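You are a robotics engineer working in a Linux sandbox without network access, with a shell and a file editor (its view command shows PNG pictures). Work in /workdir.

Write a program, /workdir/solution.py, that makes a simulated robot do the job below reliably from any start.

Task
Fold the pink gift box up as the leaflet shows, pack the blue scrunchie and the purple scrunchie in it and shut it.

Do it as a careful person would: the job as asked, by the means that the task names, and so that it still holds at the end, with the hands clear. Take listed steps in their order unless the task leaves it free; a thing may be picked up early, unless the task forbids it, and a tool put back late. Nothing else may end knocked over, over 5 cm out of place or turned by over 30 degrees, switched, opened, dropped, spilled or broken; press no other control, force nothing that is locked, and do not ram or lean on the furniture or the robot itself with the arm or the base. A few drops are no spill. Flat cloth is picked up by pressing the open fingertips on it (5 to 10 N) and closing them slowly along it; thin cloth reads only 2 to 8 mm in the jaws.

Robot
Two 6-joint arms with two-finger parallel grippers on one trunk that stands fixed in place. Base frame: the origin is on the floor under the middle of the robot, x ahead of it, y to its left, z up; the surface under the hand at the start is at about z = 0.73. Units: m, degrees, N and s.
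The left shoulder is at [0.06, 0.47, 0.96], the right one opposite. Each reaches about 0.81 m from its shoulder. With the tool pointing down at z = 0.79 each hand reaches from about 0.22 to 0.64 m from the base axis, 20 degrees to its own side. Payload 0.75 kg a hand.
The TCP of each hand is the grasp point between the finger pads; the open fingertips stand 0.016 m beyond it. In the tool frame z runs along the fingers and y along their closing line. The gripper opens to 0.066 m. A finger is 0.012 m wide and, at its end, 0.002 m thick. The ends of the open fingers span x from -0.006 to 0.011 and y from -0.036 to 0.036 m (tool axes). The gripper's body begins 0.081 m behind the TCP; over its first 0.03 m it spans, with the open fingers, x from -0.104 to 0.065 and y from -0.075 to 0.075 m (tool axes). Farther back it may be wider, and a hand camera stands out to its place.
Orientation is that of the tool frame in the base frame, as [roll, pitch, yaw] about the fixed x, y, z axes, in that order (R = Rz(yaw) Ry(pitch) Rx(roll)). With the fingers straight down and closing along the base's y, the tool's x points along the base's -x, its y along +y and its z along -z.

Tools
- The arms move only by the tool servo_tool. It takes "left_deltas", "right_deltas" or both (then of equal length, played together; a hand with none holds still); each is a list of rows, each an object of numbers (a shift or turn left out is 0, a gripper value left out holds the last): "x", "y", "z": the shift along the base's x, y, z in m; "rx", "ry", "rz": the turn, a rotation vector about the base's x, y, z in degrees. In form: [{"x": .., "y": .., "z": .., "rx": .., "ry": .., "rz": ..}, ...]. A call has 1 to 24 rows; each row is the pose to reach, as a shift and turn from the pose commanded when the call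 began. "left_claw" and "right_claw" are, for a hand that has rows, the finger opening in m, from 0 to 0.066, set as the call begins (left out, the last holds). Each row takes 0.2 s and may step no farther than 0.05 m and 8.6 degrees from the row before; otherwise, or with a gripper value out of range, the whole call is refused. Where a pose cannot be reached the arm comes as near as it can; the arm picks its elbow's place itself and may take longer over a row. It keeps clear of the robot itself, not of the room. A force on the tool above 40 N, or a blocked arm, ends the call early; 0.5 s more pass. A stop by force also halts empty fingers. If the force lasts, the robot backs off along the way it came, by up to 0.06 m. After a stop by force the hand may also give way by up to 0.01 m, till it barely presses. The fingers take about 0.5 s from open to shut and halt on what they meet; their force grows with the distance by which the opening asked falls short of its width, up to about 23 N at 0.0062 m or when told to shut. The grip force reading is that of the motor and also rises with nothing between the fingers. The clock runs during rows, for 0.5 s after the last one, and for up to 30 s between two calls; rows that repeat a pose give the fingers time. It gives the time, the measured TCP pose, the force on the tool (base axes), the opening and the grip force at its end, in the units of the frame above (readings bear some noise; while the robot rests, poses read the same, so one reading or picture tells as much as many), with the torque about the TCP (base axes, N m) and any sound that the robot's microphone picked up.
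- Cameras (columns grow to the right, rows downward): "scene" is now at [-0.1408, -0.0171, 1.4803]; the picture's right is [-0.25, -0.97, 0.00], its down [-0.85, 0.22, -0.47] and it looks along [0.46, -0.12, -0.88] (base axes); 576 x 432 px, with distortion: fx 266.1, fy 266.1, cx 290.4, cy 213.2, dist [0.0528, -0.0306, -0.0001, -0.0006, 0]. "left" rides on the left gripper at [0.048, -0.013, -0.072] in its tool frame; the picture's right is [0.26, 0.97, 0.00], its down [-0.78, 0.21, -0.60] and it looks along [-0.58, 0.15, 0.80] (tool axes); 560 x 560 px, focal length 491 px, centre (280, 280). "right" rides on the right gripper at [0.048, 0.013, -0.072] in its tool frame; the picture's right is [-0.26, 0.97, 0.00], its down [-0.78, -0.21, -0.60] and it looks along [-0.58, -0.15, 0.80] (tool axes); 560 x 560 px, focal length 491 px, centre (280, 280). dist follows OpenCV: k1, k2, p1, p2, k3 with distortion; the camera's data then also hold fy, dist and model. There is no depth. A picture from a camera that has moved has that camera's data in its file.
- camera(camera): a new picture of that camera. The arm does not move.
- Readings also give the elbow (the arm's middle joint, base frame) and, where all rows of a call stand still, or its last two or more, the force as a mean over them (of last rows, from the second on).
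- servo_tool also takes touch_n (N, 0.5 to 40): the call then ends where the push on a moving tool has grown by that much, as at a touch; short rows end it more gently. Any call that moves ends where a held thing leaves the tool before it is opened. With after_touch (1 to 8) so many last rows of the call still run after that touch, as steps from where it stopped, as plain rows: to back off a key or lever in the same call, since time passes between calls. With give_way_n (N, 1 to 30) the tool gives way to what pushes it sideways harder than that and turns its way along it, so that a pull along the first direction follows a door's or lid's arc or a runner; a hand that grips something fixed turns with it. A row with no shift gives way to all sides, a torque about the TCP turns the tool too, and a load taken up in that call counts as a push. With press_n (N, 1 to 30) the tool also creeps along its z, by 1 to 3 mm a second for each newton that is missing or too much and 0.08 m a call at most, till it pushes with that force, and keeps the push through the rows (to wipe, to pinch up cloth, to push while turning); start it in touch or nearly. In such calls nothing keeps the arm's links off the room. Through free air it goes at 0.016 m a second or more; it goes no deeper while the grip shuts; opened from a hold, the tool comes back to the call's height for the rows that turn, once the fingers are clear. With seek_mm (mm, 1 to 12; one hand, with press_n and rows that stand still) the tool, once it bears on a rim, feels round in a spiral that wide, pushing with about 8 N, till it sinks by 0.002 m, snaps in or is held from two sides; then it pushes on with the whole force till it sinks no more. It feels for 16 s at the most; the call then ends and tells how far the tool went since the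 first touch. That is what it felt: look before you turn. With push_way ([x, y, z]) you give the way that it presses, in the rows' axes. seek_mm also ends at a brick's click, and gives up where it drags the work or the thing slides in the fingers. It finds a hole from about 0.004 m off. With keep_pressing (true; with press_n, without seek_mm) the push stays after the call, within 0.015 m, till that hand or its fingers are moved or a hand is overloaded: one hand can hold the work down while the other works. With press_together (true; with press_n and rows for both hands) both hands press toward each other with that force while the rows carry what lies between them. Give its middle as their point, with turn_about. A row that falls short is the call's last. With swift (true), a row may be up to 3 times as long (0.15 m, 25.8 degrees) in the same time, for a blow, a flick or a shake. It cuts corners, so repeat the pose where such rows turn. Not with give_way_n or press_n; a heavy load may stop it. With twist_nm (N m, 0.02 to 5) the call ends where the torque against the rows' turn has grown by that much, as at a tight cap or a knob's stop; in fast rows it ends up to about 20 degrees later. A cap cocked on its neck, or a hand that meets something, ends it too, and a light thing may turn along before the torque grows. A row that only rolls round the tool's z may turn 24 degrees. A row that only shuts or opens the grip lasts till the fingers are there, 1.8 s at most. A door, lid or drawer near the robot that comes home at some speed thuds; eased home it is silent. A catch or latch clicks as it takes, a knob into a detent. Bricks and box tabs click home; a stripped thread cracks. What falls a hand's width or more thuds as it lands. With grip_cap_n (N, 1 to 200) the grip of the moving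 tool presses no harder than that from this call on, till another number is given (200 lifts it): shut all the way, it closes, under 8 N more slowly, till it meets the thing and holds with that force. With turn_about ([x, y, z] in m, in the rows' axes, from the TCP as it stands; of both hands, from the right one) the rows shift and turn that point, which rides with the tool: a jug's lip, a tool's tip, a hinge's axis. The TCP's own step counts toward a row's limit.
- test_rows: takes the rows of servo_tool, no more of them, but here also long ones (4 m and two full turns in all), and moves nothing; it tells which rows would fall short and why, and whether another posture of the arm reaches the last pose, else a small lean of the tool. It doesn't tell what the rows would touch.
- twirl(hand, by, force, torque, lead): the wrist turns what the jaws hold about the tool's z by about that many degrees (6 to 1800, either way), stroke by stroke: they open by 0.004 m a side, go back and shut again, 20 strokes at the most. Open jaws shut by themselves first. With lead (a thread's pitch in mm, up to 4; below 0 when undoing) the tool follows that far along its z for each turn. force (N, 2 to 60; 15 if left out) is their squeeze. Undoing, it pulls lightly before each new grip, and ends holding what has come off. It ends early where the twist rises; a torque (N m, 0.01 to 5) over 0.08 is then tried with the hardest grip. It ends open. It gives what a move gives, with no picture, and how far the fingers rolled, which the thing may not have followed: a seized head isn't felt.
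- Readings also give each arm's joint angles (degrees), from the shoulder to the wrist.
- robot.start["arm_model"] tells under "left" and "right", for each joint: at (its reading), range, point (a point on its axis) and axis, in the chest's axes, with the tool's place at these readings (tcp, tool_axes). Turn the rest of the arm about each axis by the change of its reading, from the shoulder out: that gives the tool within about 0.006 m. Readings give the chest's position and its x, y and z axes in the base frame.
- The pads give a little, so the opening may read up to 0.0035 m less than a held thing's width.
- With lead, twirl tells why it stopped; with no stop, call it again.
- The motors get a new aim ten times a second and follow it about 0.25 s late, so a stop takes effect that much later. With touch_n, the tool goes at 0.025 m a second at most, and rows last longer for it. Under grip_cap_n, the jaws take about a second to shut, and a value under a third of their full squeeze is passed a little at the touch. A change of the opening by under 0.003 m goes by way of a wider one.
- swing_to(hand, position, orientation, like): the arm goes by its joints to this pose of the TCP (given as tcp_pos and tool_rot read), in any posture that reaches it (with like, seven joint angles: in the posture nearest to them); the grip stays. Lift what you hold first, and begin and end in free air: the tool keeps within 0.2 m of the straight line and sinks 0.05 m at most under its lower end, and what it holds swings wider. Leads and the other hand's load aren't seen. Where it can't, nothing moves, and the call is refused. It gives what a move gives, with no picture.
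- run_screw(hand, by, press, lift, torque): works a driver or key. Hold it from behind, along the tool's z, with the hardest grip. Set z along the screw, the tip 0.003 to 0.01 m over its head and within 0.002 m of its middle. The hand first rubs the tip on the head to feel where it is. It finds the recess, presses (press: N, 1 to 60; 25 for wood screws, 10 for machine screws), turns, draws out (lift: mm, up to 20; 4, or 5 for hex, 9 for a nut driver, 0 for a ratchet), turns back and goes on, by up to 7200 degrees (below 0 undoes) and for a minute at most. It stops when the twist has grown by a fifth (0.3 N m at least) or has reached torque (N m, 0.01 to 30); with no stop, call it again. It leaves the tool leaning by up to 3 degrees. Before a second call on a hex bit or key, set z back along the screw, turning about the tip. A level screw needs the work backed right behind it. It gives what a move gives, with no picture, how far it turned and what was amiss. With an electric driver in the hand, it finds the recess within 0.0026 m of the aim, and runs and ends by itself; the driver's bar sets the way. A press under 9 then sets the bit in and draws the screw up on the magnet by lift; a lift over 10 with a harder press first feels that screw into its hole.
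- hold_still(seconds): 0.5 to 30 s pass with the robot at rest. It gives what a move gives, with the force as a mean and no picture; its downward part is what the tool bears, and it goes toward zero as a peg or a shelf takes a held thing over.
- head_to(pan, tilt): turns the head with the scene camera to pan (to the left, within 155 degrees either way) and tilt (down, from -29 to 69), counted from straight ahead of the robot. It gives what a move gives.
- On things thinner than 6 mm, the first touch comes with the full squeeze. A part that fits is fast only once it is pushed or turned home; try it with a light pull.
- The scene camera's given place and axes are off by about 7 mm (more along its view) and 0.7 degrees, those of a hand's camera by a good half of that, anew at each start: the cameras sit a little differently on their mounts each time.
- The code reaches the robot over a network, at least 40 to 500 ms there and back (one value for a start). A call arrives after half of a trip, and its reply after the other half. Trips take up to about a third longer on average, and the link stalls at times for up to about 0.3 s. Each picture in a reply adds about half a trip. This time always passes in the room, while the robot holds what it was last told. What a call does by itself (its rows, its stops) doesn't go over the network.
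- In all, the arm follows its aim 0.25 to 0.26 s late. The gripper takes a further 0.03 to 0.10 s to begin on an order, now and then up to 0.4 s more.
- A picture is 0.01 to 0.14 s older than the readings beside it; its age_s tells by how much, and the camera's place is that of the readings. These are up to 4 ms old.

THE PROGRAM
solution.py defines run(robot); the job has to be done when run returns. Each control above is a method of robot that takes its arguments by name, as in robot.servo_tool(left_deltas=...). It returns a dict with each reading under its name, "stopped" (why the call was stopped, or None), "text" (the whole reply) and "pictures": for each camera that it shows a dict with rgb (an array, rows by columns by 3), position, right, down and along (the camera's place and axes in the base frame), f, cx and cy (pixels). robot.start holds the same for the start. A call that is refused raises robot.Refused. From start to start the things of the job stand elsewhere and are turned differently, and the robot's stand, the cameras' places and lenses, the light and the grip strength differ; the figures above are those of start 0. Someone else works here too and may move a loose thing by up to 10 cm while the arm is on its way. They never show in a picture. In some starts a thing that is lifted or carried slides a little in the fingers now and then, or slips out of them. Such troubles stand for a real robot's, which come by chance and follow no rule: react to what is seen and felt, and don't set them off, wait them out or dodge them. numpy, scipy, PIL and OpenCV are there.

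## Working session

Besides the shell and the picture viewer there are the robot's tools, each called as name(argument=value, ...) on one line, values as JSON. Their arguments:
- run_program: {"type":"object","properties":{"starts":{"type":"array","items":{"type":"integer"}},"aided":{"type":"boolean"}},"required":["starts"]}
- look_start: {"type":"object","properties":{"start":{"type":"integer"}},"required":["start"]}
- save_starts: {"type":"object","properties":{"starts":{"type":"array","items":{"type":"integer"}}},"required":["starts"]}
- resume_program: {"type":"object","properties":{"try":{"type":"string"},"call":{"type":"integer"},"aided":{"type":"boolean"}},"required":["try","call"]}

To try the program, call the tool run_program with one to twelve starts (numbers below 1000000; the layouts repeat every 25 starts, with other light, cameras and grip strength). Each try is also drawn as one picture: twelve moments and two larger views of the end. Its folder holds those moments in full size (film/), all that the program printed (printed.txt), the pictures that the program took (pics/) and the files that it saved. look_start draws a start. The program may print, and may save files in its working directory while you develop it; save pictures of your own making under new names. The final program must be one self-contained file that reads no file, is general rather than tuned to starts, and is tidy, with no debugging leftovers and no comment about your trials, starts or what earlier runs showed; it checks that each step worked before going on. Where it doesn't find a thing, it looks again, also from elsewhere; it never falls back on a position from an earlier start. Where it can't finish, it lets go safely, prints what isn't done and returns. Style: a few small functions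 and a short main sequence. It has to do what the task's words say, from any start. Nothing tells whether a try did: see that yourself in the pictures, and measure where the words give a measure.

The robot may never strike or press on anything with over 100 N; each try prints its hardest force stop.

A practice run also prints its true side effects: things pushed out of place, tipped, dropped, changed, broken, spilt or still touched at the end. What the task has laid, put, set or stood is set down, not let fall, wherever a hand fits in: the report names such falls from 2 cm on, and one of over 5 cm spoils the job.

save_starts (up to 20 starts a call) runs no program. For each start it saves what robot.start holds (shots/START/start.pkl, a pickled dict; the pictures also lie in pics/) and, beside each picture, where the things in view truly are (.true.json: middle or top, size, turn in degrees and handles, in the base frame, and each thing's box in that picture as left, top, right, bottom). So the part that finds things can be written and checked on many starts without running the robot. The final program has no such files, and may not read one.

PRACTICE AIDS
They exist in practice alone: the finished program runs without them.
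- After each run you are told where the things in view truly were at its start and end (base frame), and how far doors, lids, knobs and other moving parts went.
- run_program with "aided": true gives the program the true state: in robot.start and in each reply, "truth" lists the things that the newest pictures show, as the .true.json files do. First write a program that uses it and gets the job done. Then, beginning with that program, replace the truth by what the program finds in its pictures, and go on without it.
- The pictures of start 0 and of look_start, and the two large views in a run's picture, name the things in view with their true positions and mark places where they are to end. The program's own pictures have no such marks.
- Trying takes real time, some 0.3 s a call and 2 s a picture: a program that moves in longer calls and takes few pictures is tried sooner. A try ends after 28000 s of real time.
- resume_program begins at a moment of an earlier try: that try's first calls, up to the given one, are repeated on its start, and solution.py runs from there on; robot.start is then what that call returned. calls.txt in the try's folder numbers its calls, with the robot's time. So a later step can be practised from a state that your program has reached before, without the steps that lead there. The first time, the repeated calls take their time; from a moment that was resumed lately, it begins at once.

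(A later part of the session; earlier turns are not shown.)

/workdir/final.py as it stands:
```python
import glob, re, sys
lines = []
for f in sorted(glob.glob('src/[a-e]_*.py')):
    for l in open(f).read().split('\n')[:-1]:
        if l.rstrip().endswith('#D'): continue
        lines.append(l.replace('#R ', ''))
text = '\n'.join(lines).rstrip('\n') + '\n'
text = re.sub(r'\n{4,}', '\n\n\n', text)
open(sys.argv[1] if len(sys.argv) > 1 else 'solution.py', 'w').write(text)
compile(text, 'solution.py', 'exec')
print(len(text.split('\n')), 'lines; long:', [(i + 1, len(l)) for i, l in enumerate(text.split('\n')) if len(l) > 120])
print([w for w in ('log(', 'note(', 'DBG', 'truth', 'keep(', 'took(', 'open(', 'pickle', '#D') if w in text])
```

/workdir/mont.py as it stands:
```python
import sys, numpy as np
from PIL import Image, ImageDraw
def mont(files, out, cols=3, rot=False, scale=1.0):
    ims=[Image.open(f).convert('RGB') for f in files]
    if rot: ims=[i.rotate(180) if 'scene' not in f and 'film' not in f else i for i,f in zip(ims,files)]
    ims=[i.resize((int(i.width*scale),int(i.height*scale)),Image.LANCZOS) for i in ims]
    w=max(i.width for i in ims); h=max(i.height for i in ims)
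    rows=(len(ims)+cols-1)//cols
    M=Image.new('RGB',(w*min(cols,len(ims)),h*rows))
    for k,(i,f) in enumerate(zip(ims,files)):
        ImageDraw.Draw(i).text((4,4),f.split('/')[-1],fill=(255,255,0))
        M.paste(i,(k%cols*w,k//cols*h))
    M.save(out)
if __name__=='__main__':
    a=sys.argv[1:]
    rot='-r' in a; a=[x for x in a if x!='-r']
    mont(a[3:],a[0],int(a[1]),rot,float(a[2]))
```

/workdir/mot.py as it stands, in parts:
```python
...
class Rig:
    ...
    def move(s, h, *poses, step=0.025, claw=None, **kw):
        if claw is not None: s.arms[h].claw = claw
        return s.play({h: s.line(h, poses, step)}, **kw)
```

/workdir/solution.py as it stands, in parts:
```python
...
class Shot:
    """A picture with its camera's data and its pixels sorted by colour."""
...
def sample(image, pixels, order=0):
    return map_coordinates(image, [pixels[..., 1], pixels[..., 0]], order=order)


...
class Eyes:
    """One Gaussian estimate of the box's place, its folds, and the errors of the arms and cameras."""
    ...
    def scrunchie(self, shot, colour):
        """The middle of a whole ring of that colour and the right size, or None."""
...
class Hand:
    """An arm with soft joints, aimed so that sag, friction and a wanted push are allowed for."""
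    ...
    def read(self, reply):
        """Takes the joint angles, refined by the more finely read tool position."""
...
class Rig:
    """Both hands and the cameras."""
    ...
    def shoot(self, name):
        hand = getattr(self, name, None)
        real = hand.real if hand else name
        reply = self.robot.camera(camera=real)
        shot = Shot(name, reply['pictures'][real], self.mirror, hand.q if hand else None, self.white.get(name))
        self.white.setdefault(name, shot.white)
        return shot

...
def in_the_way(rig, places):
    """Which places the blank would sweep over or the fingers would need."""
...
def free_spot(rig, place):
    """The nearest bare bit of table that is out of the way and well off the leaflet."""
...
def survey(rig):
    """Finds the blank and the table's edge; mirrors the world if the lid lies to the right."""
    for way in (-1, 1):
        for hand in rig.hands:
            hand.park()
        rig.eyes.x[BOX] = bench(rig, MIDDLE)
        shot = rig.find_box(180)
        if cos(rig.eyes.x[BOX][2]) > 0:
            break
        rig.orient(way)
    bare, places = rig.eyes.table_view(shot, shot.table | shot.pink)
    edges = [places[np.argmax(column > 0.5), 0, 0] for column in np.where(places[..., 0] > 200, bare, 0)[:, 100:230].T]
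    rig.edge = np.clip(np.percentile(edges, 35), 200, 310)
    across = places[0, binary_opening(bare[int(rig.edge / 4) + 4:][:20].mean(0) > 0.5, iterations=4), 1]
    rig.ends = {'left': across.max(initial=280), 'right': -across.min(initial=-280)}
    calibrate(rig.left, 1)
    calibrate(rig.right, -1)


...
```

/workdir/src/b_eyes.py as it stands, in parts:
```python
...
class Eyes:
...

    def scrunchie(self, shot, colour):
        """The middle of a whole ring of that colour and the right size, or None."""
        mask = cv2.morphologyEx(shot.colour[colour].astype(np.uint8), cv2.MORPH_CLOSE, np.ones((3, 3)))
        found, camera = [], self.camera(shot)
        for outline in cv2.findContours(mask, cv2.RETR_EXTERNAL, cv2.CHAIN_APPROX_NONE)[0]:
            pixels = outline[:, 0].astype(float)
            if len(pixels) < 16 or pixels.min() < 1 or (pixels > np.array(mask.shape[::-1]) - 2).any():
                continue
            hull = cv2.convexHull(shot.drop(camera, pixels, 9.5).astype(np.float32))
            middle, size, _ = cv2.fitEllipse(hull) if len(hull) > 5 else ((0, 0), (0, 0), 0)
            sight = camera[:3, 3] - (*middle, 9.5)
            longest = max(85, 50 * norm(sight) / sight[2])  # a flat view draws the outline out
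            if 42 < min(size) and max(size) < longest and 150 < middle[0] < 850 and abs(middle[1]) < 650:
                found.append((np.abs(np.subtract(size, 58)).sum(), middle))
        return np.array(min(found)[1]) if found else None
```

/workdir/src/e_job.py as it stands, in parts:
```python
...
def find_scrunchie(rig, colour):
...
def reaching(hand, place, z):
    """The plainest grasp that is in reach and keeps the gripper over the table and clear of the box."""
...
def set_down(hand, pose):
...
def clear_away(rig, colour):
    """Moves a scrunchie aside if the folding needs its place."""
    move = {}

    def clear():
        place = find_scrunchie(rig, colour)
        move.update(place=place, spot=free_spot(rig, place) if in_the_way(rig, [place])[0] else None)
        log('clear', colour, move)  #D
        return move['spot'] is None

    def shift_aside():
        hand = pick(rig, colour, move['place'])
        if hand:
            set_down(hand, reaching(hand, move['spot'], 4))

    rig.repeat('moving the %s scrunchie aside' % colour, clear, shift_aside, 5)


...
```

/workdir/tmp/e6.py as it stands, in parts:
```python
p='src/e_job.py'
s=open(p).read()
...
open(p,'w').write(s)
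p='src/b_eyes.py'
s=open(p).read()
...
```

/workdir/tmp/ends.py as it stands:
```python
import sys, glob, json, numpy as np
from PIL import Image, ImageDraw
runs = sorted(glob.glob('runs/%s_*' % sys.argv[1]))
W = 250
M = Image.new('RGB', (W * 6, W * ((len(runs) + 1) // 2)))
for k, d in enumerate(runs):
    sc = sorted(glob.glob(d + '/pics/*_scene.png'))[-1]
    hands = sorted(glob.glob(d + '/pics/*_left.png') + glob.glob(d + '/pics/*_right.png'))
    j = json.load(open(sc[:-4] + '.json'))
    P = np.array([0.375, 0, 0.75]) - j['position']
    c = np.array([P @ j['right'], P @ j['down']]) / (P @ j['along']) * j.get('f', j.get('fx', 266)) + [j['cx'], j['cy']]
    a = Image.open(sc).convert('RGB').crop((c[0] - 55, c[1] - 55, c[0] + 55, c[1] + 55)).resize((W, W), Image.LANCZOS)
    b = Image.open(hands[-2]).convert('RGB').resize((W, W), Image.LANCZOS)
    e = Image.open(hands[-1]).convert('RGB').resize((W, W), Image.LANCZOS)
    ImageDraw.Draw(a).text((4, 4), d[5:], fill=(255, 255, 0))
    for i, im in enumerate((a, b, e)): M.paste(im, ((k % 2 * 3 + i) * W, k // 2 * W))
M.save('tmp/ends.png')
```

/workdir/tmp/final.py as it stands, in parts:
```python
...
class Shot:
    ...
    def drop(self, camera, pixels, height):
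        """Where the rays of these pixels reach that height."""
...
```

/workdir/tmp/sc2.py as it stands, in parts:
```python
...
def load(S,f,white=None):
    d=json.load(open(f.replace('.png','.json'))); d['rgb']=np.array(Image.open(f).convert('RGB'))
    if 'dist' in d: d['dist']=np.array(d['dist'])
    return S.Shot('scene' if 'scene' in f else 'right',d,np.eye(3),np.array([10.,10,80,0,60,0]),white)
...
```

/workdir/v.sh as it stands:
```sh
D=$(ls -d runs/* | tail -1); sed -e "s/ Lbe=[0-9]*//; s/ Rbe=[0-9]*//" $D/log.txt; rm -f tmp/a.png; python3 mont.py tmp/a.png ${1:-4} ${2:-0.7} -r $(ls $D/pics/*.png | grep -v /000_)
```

```bash
cd /workdir; ls runs/072_start3019 runs/072_start3019/pics | grep -v json | tr '\n' ' '; echo; for r in 3010 3017; do echo $r; ls runs/072_start$r | tr '\n' ' '; grep -n -i "stop\|force" runs/072_start$r/calls.txt | head; done; cd runs/072_start3019/pics; python3 /workdir/mont.py /workdir/tmp/m.png 4 0.62 $(ls *_scene.png | tail -12)
```

```text
runs/072_start3019: calls.txt film film.png pics printed.txt solution.py  runs/072_start3019/pics: 000_left.png 000_right.png 000_scene.png 006_scene.png 011_scene.png 013_right.png 016_right.png 018_right.png 021_right.png 025_left.png 028_left.png 030_left.png 033_left.png 035_scene.png 036_scene.png 037_scene.png 042_right.png 059_scene.png 060_scene.png 065_right.png 082_scene.png 083_scene.png 088_right.png 104_scene.png 105_scene.png 109_right.png 125_scene.png 126_scene.png 130_right.png 145_scene.png 146_scene.png 
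3010
calls.txt film film.png pics printed.txt solution.py 3017
calls.txt film film.png pics printed.txt solution.py 
```

View /workdir/tmp/m.png

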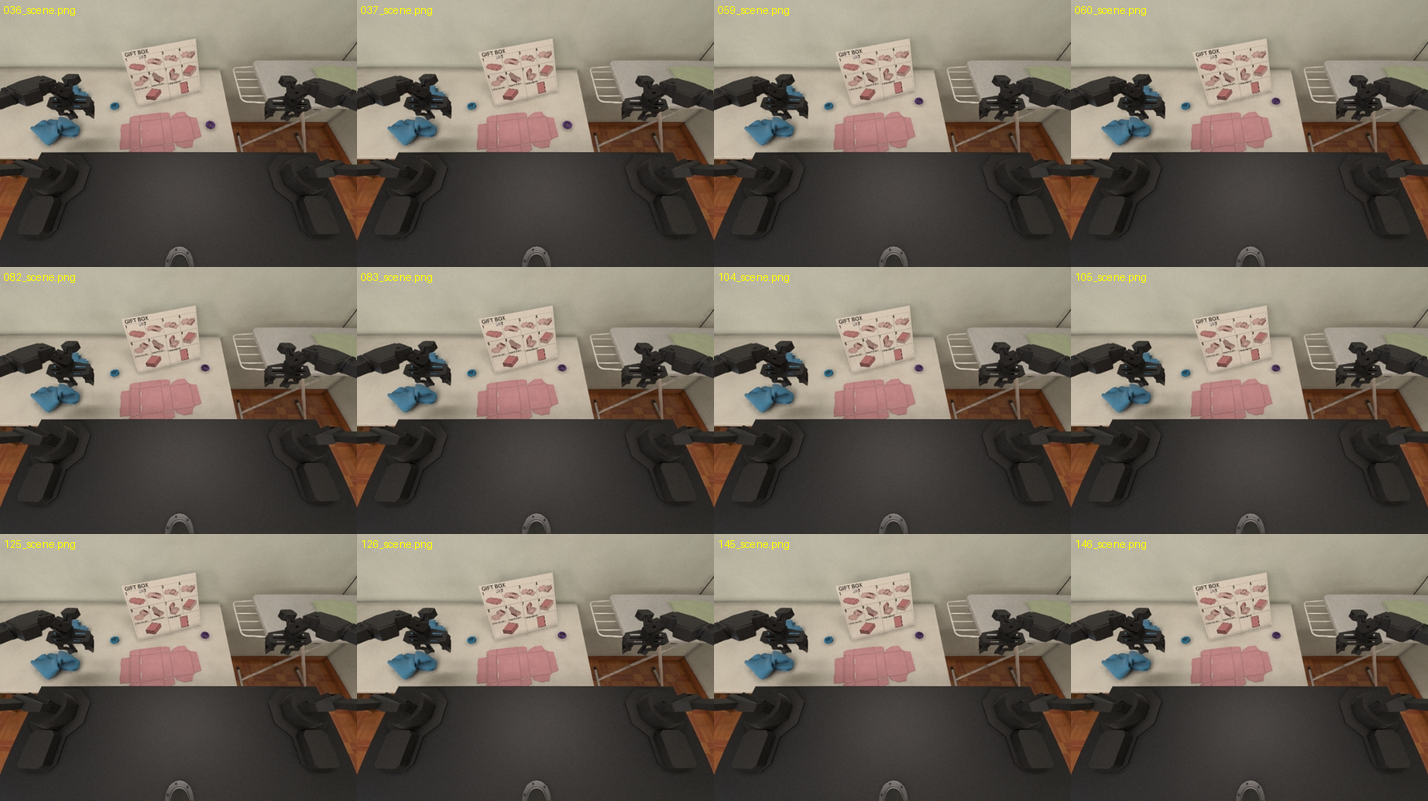

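```bash
cd /workdir && grep -n "EDGE_WORK\s*=\|^MIDDLE\|^def bench" -A7 src/d_fold.py | head -50; cat > tmp/sp.py <<'EOF'
import sys, json, glob, numpy as np, types, pickle, cv2
from PIL import Image
NS={}; exec(open(sys.argv[1]).read(),NS); g=types.SimpleNamespace(**NS)
def pic(f):
    d=json.load(open(f.replace('.png','.json'))); d['rgb']=np.array(Image.open(f).convert('RGB')); d['dist']=np.array(d['dist']); return d
fs=sorted(glob.glob('runs/072_start3019/pics/*_scene.png'))
start=pickle.load(open('shots/19/start.pkl','rb'))
rig=g.Rig.__new__(g.Rig); rig.reply=start; rig.eyes=g.Eyes(); rig.mirror=np.diag([1.,-1,1.]); rig.white={}; rig.edge=250; rig.ends={}
rig.left,rig.right=rig.hands=[g.Hand(rig,n,start) for n in g.SHOULDER]
cur=[fs[2]]
rig.shoot=lambda n: g.Shot('scene',pic(cur[0]),rig.mirror,None,None)
for h in rig.hands: h.park=lambda *a,**k:None
NS['calibrate']=lambda *a:None
g.survey(rig); print(rig.edge,rig.ends,rig.eyes.x[g.BOX])
for f in fs[4::2]:
    cur[0]=f; p=rig.eyes.scrunchie(rig.shoot('scene'),'purple')
    print(f[-13:],p.round(),g.in_the_way(rig,[p]),g.free_spot(rig,p))
EOF
python3 tmp/sp.py solution.py
```

```text
138:MIDDLE = (62, 368, 24)
139:EDGE_WORK = {-1: (128, 386, 22), 1: (67, 360, 16)}
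140-EAR_WORK = {-1: (98, 368, 26), 1: (67, 360, 24)}
141-
142-
143:def bench(rig, needs):
144-    x = max(rig.edge + needs[0], needs[1]) + needs[2] / 2
145-    return np.array([x, -40 - 0.8 * max(0, x - 390), 0])
146-
147-
148-def carry(rig, needs):
149-    """Drags the box by an upright side till it lies square where a step needs it."""
150-    eyes, goal = rig.eyes, bench(rig, needs)
208.0 {'left': np.int64(288), 'right': np.int64(640)} [ 326.19454309 -163.00589219   -9.17176973]
036_scene.png [378. 169.] [ True] [576 164]
059_scene.png [560. 150.] [ True] [576 160]
082_scene.png [561. 152.] [ True] [576 160]
104_scene.png [560. 150.] [ True] [580 148]
125_scene.png [558. 151.] [ True] [580 152]
145_scene.png [558. 153.] [ True] [580 152]
```

```bash
cd /workdir && cat > tmp/e7.py <<'EOF'
p='src/e_job.py'
s=open(p).read()
def rep(a,b):
    global s
    assert s.count(a)==1,a
    s=s.replace(a,b)
rep('''    move = {}

    def clear():
        place = find_scrunchie(rig, colour)
        move.update(place=place, spot=free_spot(rig, place) if in_the_way(rig, [place])[0] else None)
''','''    move, aimed_at = {}, []

    def clear():
        place = find_scrunchie(rig, colour)
        if any(norm(place - spot) < 30 for spot in aimed_at) or not in_the_way(rig, [place])[0]:
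            return True
        move.update(place=place, spot=free_spot(rig, place))
''')
rep('''            set_down(hand, reaching(hand, move['spot'], 4))
''','''            set_down(hand, reaching(hand, move['spot'], 4))
            aimed_at.append(move['spot'])
''')
open(p,'w').write(s)
EOF
python3 tmp/e7.py; for r in 072_start3010 072_start3017 072_start3008; do echo $r; grep swing_to runs/$r/calls.txt | awk '{printf "%s(%d) ", $1,$2}'; echo; done; python3 tmp/ends.py 072
```

```text
072_start3010
1(0) 2(1) 308(518) 309(518) 326(543) 331(549) 
072_start3017
1(0) 2(2) 6(11) 7(12) 119(226) 120(227) 287(573) 288(574) 305(604) 323(639) 
072_start3008
1(0) 2(1) 271(503) 272(504) 
```

View /workdir/tmp/ends.png

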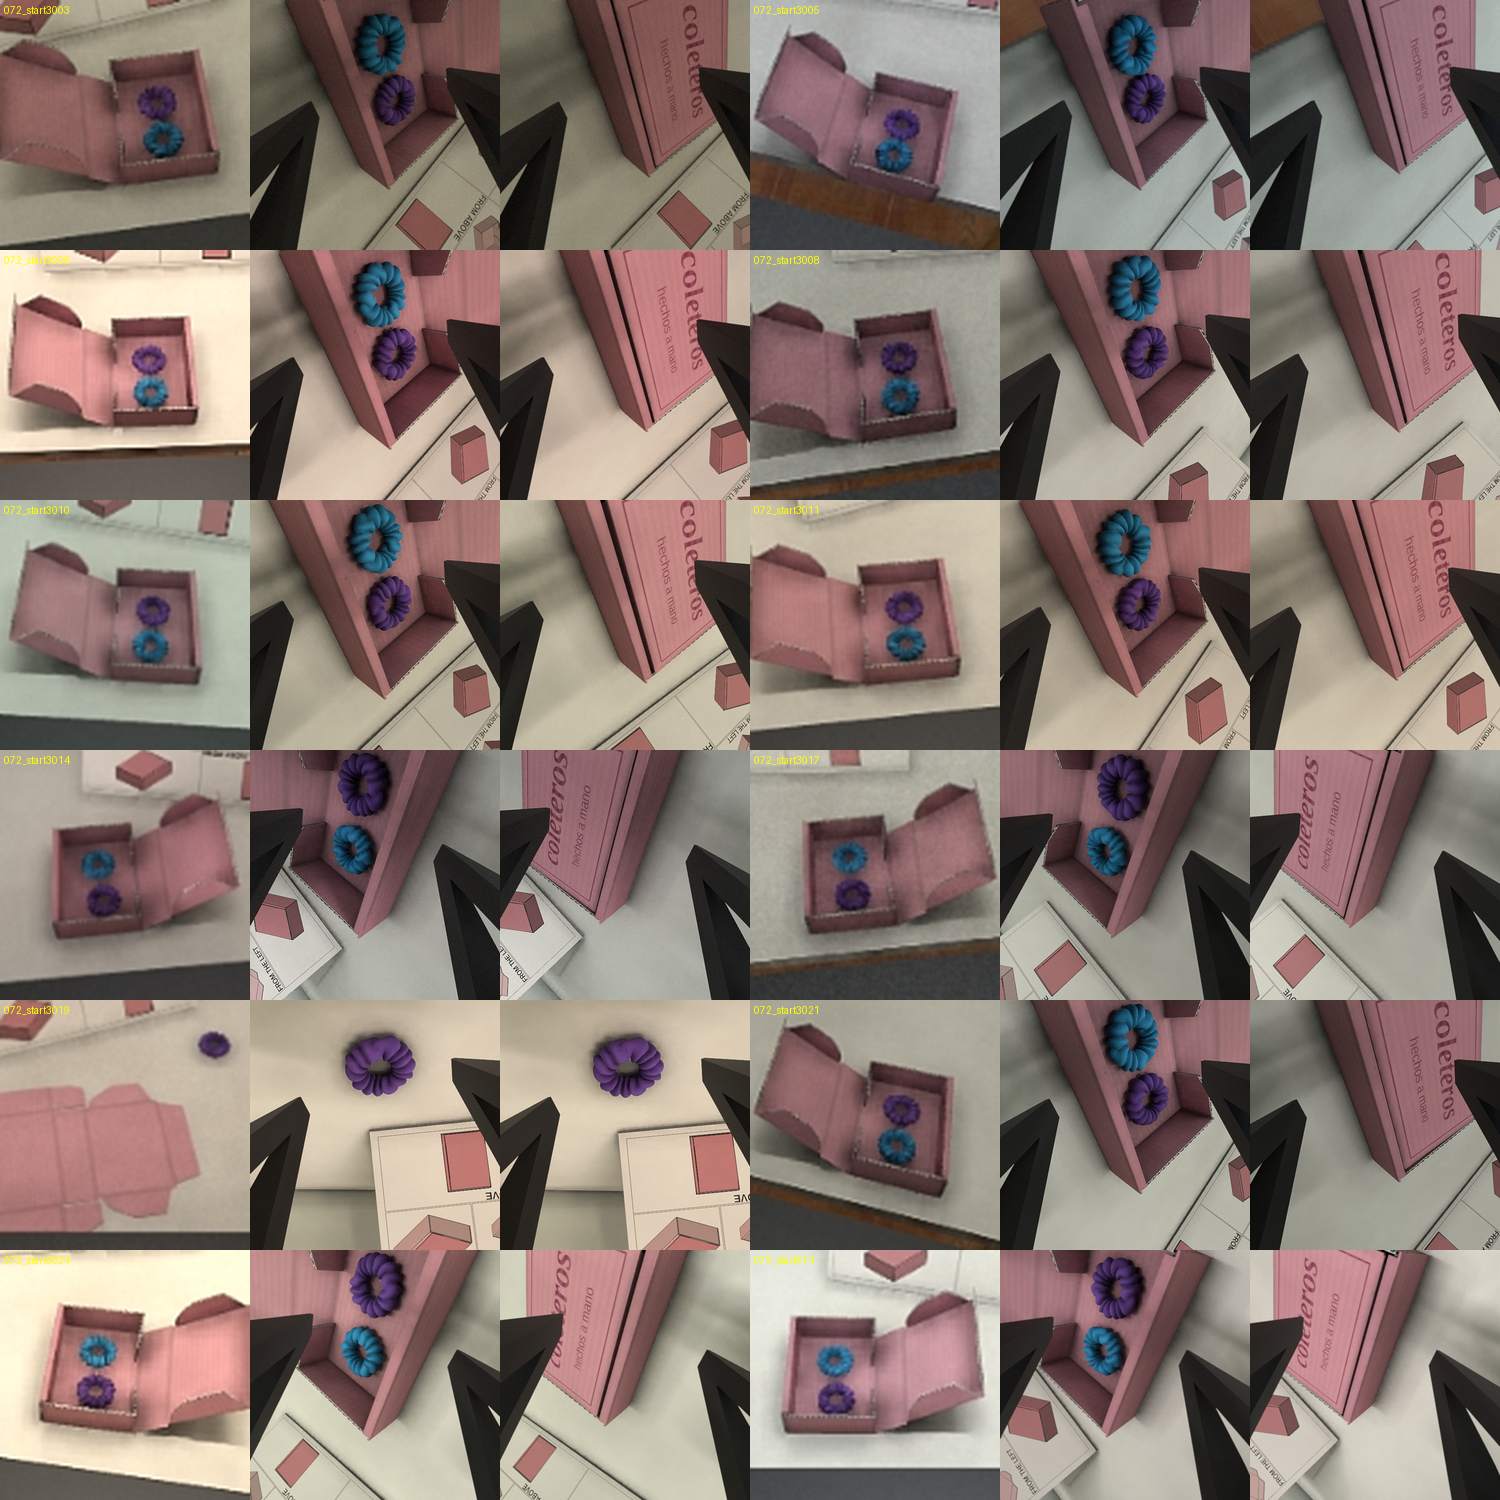

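```bash
cd /workdir && grep -h "^== " runs/069_start40028/log.txt | tr '\n' ';'; echo; grep -h "STOP\|resync" runs/069_*/log.txt | cut -c1-150 | head; sed -n '296,334p' runs/072_start3010/calls.txt | awk '{printf "%s:%s:%s ", $1,$2,substr($4,1,3)}'; echo; sed -n '276,326p' runs/072_start3017/calls.txt | awk '{printf "%s:%s:%s ", $1,$2,substr($4,1,3)}'; echo; ls runs/072_start3010/pics | grep png | tr '\n' ' '; sed -n '/^def fold_inner/,/^def fold_wing/p' src/d_fold.py | head -120
```

```text
== 0 finding the blank call 2;== 1 clearing the table call 23;== 2 the sides call 43;== 3 the ears call 128;== 4 the inner wall call 215;== 5 the front wall call 262;== 6 the wings call 325;== 7 the flap call 420;== 8 the back wall call 473;== 9 the scrunchies call 502;== 10 the lid call 550;
113 STOP stopped in row 2 (right hand): the held thing left the tool; the commanded pose is now the measured one []
291 STOP stopped in row 3 (right hand): the held thing left the tool; the commanded pose is now the measured one []
292 STOP stopped (right hand): the held thing left the tool; the commanded pose is now the measured one []
294 STOP stopped in row 2 (right hand): the held thing left the tool; the commanded pose is now the measured one []
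resync right False [ 1.7  2.1  5.7  0.6 -0.1 -0.3]
288 STOP stopped in row 3 (right hand): the held thing left the tool; the commanded pose is now the measured one []
296:502.2:ser 297:504.3:ser 298:505.3:ser 299:506.4:ser 300:507.4:ser 301:508.4:ser 302:509.4:ser 303:510.6:ser 304:512.0:ser 305:513.4:ser 306:515.5:ser 307:516.7:ser 308:518.0:swi 309:518.8:swi 310:519.8:ser 311:520.8:ser 312:522.3:ser 313:523.8:ser 314:525.6:ser 315:527.6:ser 316:529.0:ser 317:534.5:ser 318:535.5:ser 319:536.5:ser 320:537.5:ser 321:538.5:ser 322:539.4:ser 323:540.4:ser 324:541.4:ser 325:542.3:ser 326:543.1:swi 327:544.2:ser 328:545.8:ser 329:547.2:ser 330:548.2:ser 331:549.0:swi 332:550.0:ser 333:550.9:ser 334:551.9:ser 
276:556.4:ser 277:557.7:ser 278:559.0:ser 279:560.1:ser 280:561.4:ser 281:562.8:ser 282:564.4:ser 283:565.9:ser 284:567.6:ser 285:569.9:ser 286:571.2:ser 287:573.0:swi 288:574.2:swi 289:575.6:ser 290:576.7:ser 291:578.8:ser 292:580.7:ser 293:582.8:ser 294:585.1:ser 295:586.8:ser 296:592.6:ser 297:593.9:ser 298:595.2:ser 299:596.5:ser 300:597.9:ser 301:599.2:ser 302:600.5:ser 303:601.8:ser 304:602.9:ser 305:604.4:swi 306:605.6:ser 307:607.6:ser 308:609.3:ser 309:610.6:ser 310:611.9:ser 311:613.2:ser 312:614.5:ser 313:615.9:ser 314:617.2:ser 315:618.6:ser 316:620.1:ser 317:622.0:ser 318:627.8:ser 319:629.7:ser 320:631.6:ser 321:633.4:ser 322:638.0:ser 323:639.1:swi 324:640.4:ser 325:640.9:cam 326:645.9:ser 
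000_left.png 000_right.png 000_scene.png 006_scene.png 008_left.png 011_left.png 013_left.png 016_left.png 020_right.png 022_right.png 025_right.png 027_right.png 030_scene.png 031_scene.png 036_left.png 053_scene.png 054_scene.png 055_scene.png 060_right.png 077_scene.png 081_right.png 088_right.png 110_right.png 122_right.png 127_right.png 136_right.png 138_right.png 145_right.png 165_right.png 176_right.png 182_right.png 198_right.png 207_right.png 211_right.png 216_left.png 232_left.png 237_right.png 253_right.png 258_left.png 274_left.png 279_right.png 285_right.png 304_right.png 324_right.png 326_right.png 328_right.png 337_right.png 339_right.png 406_right.png 408_left.png 416_left.png 434_left.png 443_left.png 448_right.png 457_right.png 459_left.png 465_left.png 484_left.png 492_left.png 497_right.png 506_right.png 508_left.png 514_left.png 533_left.png 549_left.png 553_left.png 559_left.png 566_left.png 572_left.png 578_scene.png 579_scene.png 580_scene.png 584_left.png 599_scene.png 600_scene.png 601_scene.png 605_right.png 620_scene.png 621_scene.png 622_scene.png 624_left.png 626_right.png 660_right.png def fold_inner_wall(rig):
    """Stands the inner wall up. Crimping right on its crease keeps the top strip's crease from giving way instead."""
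    hand, R = rig.right, leaning(0, -38)
    crease, inward = (Crease((0, -119.9), (0, -1), (1, 0), lean) for lean in (4, -3))

    def start(grips):
        rig.eyes.expect('top', 1, 2)
        if pin(rig.left, pointing(0, 90, CARD, R)):
            hand.inspect(crease.view(8))
        crimp(hand, crease, grips, 46.8, 21, last=38, inset=0)

    def finish(angle):
        hand.travel(inward.pose(45, 60, -38), 0, 60)
        pin(rig.left, pointing(0, -80, CARD, R))
        shove(hand, inward, 46.8, max(11, angle), 168, 0.05)
        rig.eyes.expect('top', 15, 10)
        hand.rise(60)
        pin(rig.left, pointing(5, 15, CARD, leaning(0, -42)), 25)

    rig.left.park()
    fold_panel(hand, crease.view(8), 'inner', 40, start, finish, MIDDLE)


def lift_front(rig):
    """Lifts the front wall off the table by the upright inner wall."""
    hand, crease = rig.right, Crease((22, -64.1), (0, -1), (1, 0), -5)

    def pose(t):
        return crease.pose(*48.8 * ray(t) + 7 * ray(t + 5) + 29 * ray(93 + 0.47 * t) + [0, 1.5], 0.47 * t)

    hand.travel(crease.pose(55, 32), 50)
    hand.go(*[crease.pose(53, 32)] * 4, claw=0)
    hand.go(*[pose(t) for t in (*np.linspace(0, 46, 7), 34, 22)])
    hand.stay(claw=60)
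    rig.eyes.expect('front', 15)


FRONT = Crease((52, -62.1), (0, -1), (1, 0), -8)


def raise_front(hand, start):
    """The outer finger gets under the front wall and stands it up."""
    def pose(t):
        d, z = np.interp(t, [20, 50, 90], [48, 42, 39]) * ray(t) + 1.5 * ray(t - 90) + [0, 1.5]
        return FRONT.pose(d, z - np.interp(t, [20, 50], [9, 0]), np.interp(t, [20, 50], [-40, -45]), -OPEN)

    start = np.clip(start - 10, 20, 50)
    first = shift(y=-np.interp(start, [20, 35], [18, 0])) @ pose(start)
    hand.go(first @ shift(z=-60), first, load=0, claw=OPEN)
    hand.go(*map(pose, np.linspace(start, 50, 4)), step=10)
    for angles in ((60, 70), (80, 90), (90,)):
        hand.go(*map(pose, angles), step=10, fix=10)
    note(' raised', hand)  #D


def roll_front(hand):
    """The closing jaws roll the inner wall down over the ears. Tells whether the two walls have met."""
    for z, tilt, w in ((39, -45, 56), (39, -46, 47), (35, -42, 43), (31, -35, 39), (26, -25, 33), (21, -14, 27),
                       (17, -6, 22), (14, -2, 16), (14, 0, 0)):
        hand.go(*[FRONT.pose(1.5, z, tilt, -max(w, 10))] * 2, claw=w, fix=6)
        note(' down', hand)  #D
    for rock in (0, 0, 3, -3) * 4:
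        if hand.width < 10 or hand.width > 28:
            break
        hand.go(*[FRONT.pose(1.5, min(hand.at()[2, 3] + 2, 22), rock, -10)] * 6)
        note(' eased', hand)  #D
    return hand.width < 10


def press_ridge(rig, forces):
    presser, R = rig.left, leaning(8, -25, 270)
    if not presser.load.any():
        presser.travel(pointing(-45, -59, 60, R), 0)
        presser.go(*[pointing(-45, -59, 52, R)] * 2)
        presser.go(*[pointing(-45, -59, 54, R)] * 2, load=12)
    with suppress(Blocked):
        for force in forces:
            if not rig.clicked and presser.at()[2, 3] > 38:
                presser.go(*[pointing(-45, -58, 52, R)] * 2, load=force)
                note(' ridge', rig.right, presser)  #D


def seat_front(rig):
    """The right hand holds the two walls together while the left one presses them down till the tabs click home.

    If they miss their slots, the pressing has at least creased the top strip for the next go.
    """
    hand = rig.right
    for _ in range(3):
        rig.left.rise()
        hand.go(*[FRONT.pose(1.5, min(hand.at()[2, 3], 20), 0, -10)] * 4, claw=0, fix=4)
        note(' held', hand)  #D
        press_ridge(rig, ())
        hand.stay(claw=7)
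        press_ridge(rig, (19, 24))
        with suppress(Blocked):
            hand.stay(claw=30)
        note(' released', hand, rig.left)  #D
        press_ridge(rig, (25, 29))
        if rig.clicked:
            return


def fold_front(rig):
    hand, eyes, pressed = rig.right, rig.eyes, []
    close = Crease((20, -64.1), (0, -1), (1, 0), -5).view(45, 45, 100)
    wide = Crease((0, -95), (1, 0), (0, 1), 5).view(0, 45, 125)

    def expect(locked, front):
        eyes.expect('front', front)
        eyes.expect('top', 83 if locked else 52)
        eyes.expect('inner', 97 if locked else 60, 8)

    def locked():
        if eyes.fold('front') < 30:
            hand.inspect(close, 'front')
            return False
        hand.inspect(wide, 'front', height=125)
        expect(eyes.fold('front') > 78, eyes.fold('front'))
        return eyes.fold('front') > 78 and (rig.clicked or len(pressed) > 2)
```

```bash
cd /workdir && python3 final.py >/dev/null; cat > tmp/sc3.py <<'EOF'
import sys, json, glob, numpy as np, types, cv2
from PIL import Image
NS={}; exec(open('solution.py').read(),NS); S=types.SimpleNamespace(**NS)
def load(f,white=None):
    d=json.load(open(f.replace('.png','.json'))); d['rgb']=np.array(Image.open(f).convert('RGB')); d['dist']=np.array(d['dist'])
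    return S.Shot('scene',d,np.eye(3),None,white)
rows=[]
for run in sorted(glob.glob('runs/06[6-9]_*')+glob.glob('runs/07[12]_*')):
    fs=sorted(glob.glob(run+'/pics/*_scene.png')); w=load(fs[1]).white
    late=[f for f in fs if int(f.split('/')[-1][:3])>450]
    if not late: continue
    for kind,f in (('first',fs[2]),('last',late[min(8,len(late)-1)])):
      s=load(f,w)
      for c in ('blue','purple'):
        mask=cv2.morphologyEx(s.colour[c].astype(np.uint8), cv2.MORPH_CLOSE, np.ones((3, 3))); best=[]
        for o in cv2.findContours(mask, cv2.RETR_EXTERNAL, cv2.CHAIN_APPROX_NONE)[0]:
            p=o[:,0].astype(float)
            if len(p)<16: continue
            h=cv2.convexHull(s.drop(s.pose,p,9.5).astype(np.float32))
            if len(h)>5:
                m,z,_=cv2.fitEllipse(h); best.append((np.abs(np.subtract(z,58)).sum(),min(z),max(z),m))
        b=min(best) if best else (0,0,0,(0,0))
        rows.append((kind,c,b[1],b[2],run[5:],len(late),np.round(b[3])))
for kind in ('first','last'):
  for c in ('blue','purple'):
    r=[x for x in rows if x[:2]==(kind,c)]
    print(kind,c,len(r),'min',np.percentile([x[2] for x in r],[0,5,50,100]).round(),'max',np.percentile([x[3] for x in r],[0,50,95,100]).round())
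    print('   ',[(x[4],round(x[2]),round(x[3])) for x in sorted(r,key=lambda x:x[2])[:3]], [(x[4],round(x[2]),round(x[3])) for x in sorted(r,key=lambda x:-x[3])[:2]])
print([(x[4],x[5]) for x in rows[::4] if x[5]!=9])
EOF
python3 tmp/sc3.py
```

```text
first blue 61 min [45. 47. 50. 53.] max [50. 53. 56. 58.]
    [('067_start315', 45, 51), ('066_start221', 46, 52), ('066_start216', 46, 51)] [('068_start999001', 51, 58), ('066_start206', 50, 57)]
first purple 61 min [46. 47. 50. 53.] max [49. 53. 57. 57.]
    [('067_start322', 46, 49), ('066_start216', 47, 50), ('066_start202', 47, 54)] [('069_start40014', 52, 57), ('067_start308', 48, 57)]
last blue 61 min [42. 44. 47. 50.] max [48. 52. 55. 56.]
    [('067_start322', 42, 50), ('066_start216', 43, 51), ('067_start301', 44, 53)] [('067_start311', 48, 56), ('066_start200', 47, 56)]
last purple 61 min [47. 48. 51. 54.] max [52. 58. 61. 62.]
    [('071_start2007', 47, 57), ('072_start3010', 48, 58), ('067_start322', 48, 57)] [('071_start2000', 49, 62), ('067_start307', 52, 61)]
[('068_start40003', 15), ('069_start40003', 11), ('069_start40014', 12), ('069_start40028', 12), ('069_start40053', 10), ('071_start614', 30), ('072_start3003', 10)]
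```

```bash
cd /workdir && cat > tmp/sc4.py <<'EOF'
import sys, json, glob, numpy as np, types, cv2, pickle
from PIL import Image
NS={}; exec(open('solution.py').read(),NS); S=types.SimpleNamespace(**NS)
def load(f,white=None):
    d=json.load(open(f.replace('.png','.json'))); d['rgb']=np.array(Image.open(f).convert('RGB')); d['dist']=np.array(d['dist'])
    return S.Shot('scene',d,np.eye(3),None,white)
rows=[]
for run in sorted(glob.glob('runs/06[0-9]_*')+glob.glob('runs/07[12]_*')):
    fs=sorted(glob.glob(run+'/pics/*_scene.png'))
    if len(fs)<3: continue
    w=load(fs[1]).white
    for f in fs[1:]:
      s=load(f,w)
      for c in ('blue','purple'):
        mask=cv2.morphologyEx(s.colour[c].astype(np.uint8), cv2.MORPH_CLOSE, np.ones((3, 3)))
        for o in cv2.findContours(mask, cv2.RETR_EXTERNAL, cv2.CHAIN_APPROX_NONE)[0]:
            p=o[:,0].astype(float)
            if len(p)<16: continue
            h=cv2.convexHull(s.drop(s.pose,p,9.5).astype(np.float32))
            if len(h)<6: continue
            m,z,_=cv2.fitEllipse(h)
            if min(z)>25 and max(z)<90 and 150<m[0]<850 and abs(m[1])<650:
                mid=p.mean(0); ring=mid+(p-mid)*1.5
                rows.append((c,f[5:],np.round(m),min(z),max(z),S.sample(s.table|s.pink,ring).mean(),S.sample(s.light,ring).mean(), (S.sample(s.light,ring)<.25).mean(), cv2.contourArea(o)/cv2.contourArea(cv2.convexHull(o))))
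pickle.dump(rows,open('tmp/blobs.pkl','wb'))
real=[r for r in rows if r[2][1]<490 and r[3]>38 and r[5]>.3]
rest=[r for r in rows if not(r[2][1]<490 and r[3]>38 and r[5]>.3)]
print(len(real),'bare',np.percentile([r[5] for r in real],[0,1,5,50]).round(2),'dark',np.percentile([r[7] for r in real],[50,95,99,100]).round(2),'solid',np.percentile([r[8] for r in real],[0,1,50]).round(2))
seen=set()
for r in rest:
    k=r[1].split('/')[0],r[0]
    if k in seen: continue
    seen.add(k); print(r[0],r[1].replace('/pics',''),r[2],np.round(r[3:],2))
EOF
python3 tmp/sc4.py | cut -c1-130 | head -40
```

```text
2068 bare [0.58 0.76 0.8  1.  ] dark [0.   0.   0.03 0.07] solid [0.67 0.93 0.97]
blue 060_start85/006_scene.png [508. 592.] [37.05 72.26  0.11  0.31  0.44  0.92]
purple 060_start90/472_scene.png [ 585. -162.] [37.79 48.68  0.29  0.58  0.1   0.73]
blue 066_start200/545_scene.png [616. 642.] [25.02 37.06  0.    0.34  0.    0.7 ]
blue 066_start204/006_scene.png [484. 588.] [39.03 70.62  0.17  0.29  0.5   0.96]
blue 066_start213/006_scene.png [565. 604.] [27.99 38.27  0.    0.34  0.2   0.3 ]
blue 066_start214/006_scene.png [490. 591.] [38.16 81.62  0.23  0.31  0.53  0.94]
blue 066_start216/006_scene.png [473. 589.] [32.21 65.34  0.1   0.31  0.44  0.92]
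blue 066_start219/549_scene.png [605. 608.] [35.79 45.1   0.    0.32  0.17  0.82]
blue 067_start310/006_scene.png [495. 594.] [40.96 82.05  0.23  0.33  0.49  0.95]
blue 067_start312/006_scene.png [474. 581.] [38.37 74.3   0.18  0.36  0.36  0.77]
blue 068_start31337/006_scene.png [464. 585.] [32.42 69.33  0.26  0.33  0.44  0.95]
blue 068_start40003/577_scene.png [547. 620.] [25.94 36.44  0.    0.34  0.    0.84]
blue 068_start500014/006_scene.png [499. 582.] [3.154e+01 6.294e+01 4.000e-02 3.100e-01 3.800e-01 8.900e-01]
blue 068_start65019/006_scene.png [592. 630.] [30.88 54.11  0.    0.26  0.65  0.58]
blue 068_start7010/032_scene.png [484. 592.] [41.84 81.6   0.2   0.33  0.48  0.99]
blue 069_start40014/006_scene.png [478. 604.] [28.17 70.51  0.27  0.34  0.42  0.96]
blue 071_start2000/030_scene.png [578. 584.] [25.07 28.49  0.05  0.38  0.21  0.8 ]
blue 071_start2012/006_scene.png [486. 598.] [47.99 87.06  0.2   0.35  0.51  0.94]
blue 071_start2016/006_scene.png [472. 590.] [3.249e+01 6.689e+01 5.000e-02 2.900e-01 5.400e-01 8.800e-01]
blue 071_start614/006_scene.png [487. 605.] [38.17 77.55  0.2   0.31  0.45  0.98]
blue 072_start3010/031_scene.png [487. 589.] [28.85 60.84  0.    0.34  0.15  0.43]
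blue 072_start3011/539_scene.png [629. 612.] [45.09 86.19  0.    0.34  0.34  0.8 ]
blue 072_start3014/608_scene.png [552. 611.] [25.8  50.61  0.    0.34  0.17  0.62]
blue 072_start3017/061_scene.png [592. 617.] [31.07 52.47  0.    0.31  0.1   0.73]
blue 072_start614/006_scene.png [488. 606.] [38.84 80.19  0.2   0.31  0.44  0.98]
```

```bash
cd /workdir && cat > tmp/e8.py <<'EOF'
p='src/b_eyes.py'
s=open(p).read()
i=s.index('    def scrunchie(self, shot, colour):')
s=s[:i]+'''    def scrunchie(self, shot, colour):
        """The middle of a ring of that colour and the right size amid table or card, or None."""
        mask = cv2.morphologyEx(shot.colour[colour].astype(np.uint8), cv2.MORPH_CLOSE, np.ones((3, 3)))
        found, camera = [], self.camera(shot)
        for outline in cv2.findContours(mask, cv2.RETR_EXTERNAL, cv2.CHAIN_APPROX_NONE)[0]:
            pixels = outline[:, 0].astype(float)
            if len(pixels) < 16 or pixels.min() < 1 or (pixels > np.array(mask.shape[::-1]) - 2).any():
                continue
            if sample(shot.table | shot.pink, 1.5 * pixels - 0.5 * pixels.mean(0)).mean() < 0.4:
                continue
            hull = cv2.convexHull(shot.drop(camera, pixels, 9.5).astype(np.float32))
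            middle, size, _ = cv2.fitEllipse(hull) if len(hull) > 5 else ((0, 0), (0, 0), 0)
            sight = camera[:3, 3] - (*middle, 9.5)
            longest = max(85, 50 * norm(sight) / sight[2])  # a flat view draws the outline out
            if 30 < min(size) and 40 < max(size) < longest and 150 < middle[0] < 850 and abs(middle[1]) < 650:
                found.append((np.abs(np.subtract(size, 55)).sum(), middle))
        return np.array(min(found)[1]) if found else None


'''
open(p,'w').write(s)
EOF
tail -c 300 src/b_eyes.py | cat -A | tail -4; python3 tmp/e8.py; python3 final.py; cat > tmp/sc5.py <<'EOF'
import sys, json, glob, numpy as np, types, cv2, pickle
from PIL import Image
def mod(f):
    NS={}; exec(open(f).read(),NS); return types.SimpleNamespace(**NS)
A,B=mod('tmp/final_072.py'),mod('solution.py')
def load(f,white=None):
    d=json.load(open(f.replace('.png','.json'))); d['rgb']=np.array(Image.open(f).convert('RGB'))
    if 'dist' in d: d['dist']=np.array(d['dist'])
    return B.Shot('scene' if 'scene' in f else 'right',d,np.eye(3),np.array([10.,10,80,0,60,0]),white)
n=0; bare=[]
for run in sorted(glob.glob('runs/06[6-9]_*')+glob.glob('runs/07[12]_*')):
    al=sorted(glob.glob(run+'/pics/*.png')); W={}
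    for i,f in enumerate(al[3:],3):
        cam=f.split('_')[-1]
        look='scene' not in f and 'scene' in al[i-1]
        if not(look or 'scene' in f or cam not in W): continue
        s=load(f,W.get(cam)); W.setdefault(cam,s.white)
        for c in ('blue','purple'):
            a,b=A.Eyes().scrunchie(s,c),B.Eyes().scrunchie(s,c)
            if look:
                mask=s.colour[c].astype(np.uint8); o=[o for o in cv2.findContours(mask, cv2.RETR_EXTERNAL, cv2.CHAIN_APPROX_NONE)[0] if len(o)>250 and np.abs(o[:,0].mean(0)-[280,146]).max()<75]
                if not o or a is None: continue
                p=o[0][:,0].astype(float); bare.append((round(B.sample(s.table|s.pink,1.5*p-.5*p.mean(0)).mean(),2),f[5:]))
            n+=1
            if (look or 'scene' in f) and ((a is None)!=(b is None) or (a is not None and np.abs(a-b).max()>.01)): print(f[5:],c,a,b)
print(n,len(bare),sorted(bare)[:6])
EOF
python3 tmp/sc5.py | tail -30
```

```text
                found.append((np.abs(np.subtract(size, 58)).sum(), middle))$
        return np.array(min(found)[1]) if found else None$
$
$
1670 lines; long: []
['log(']
069_start40014/pics/682_scene.png blue None [390.03024292 125.90743256]
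2077 177 [(np.float64(0.96), '069_start40028/pics/586_right.png'), (np.float64(0.98), '071_start614/pics/651_right.png'), (np.float64(0.99), '066_start203/pics/614_right.png'), (np.float64(0.99), '067_start301/pics/040_right.png'), (np.float64(0.99), '068_start88024/pics/044_right.png'), (np.float64(0.99), '071_start603/pics/583_right.png')]
```

```bash
cd /workdir && python3 tmp/unused.py solution.py | head -4; cp solution.py tmp/final_073.py; rm -rf tmp/src_073; cp -r src tmp/src_073; python3 -c "
from PIL import Image
Image.open('runs/069_start40014/pics/682_scene.png').crop((150,80,400,230)).resize((625,375)).save('tmp/m.png')"
```

```text
unused defs ['__init__', 'run']
unused names ['_']
unused attrs []
undefined []
```

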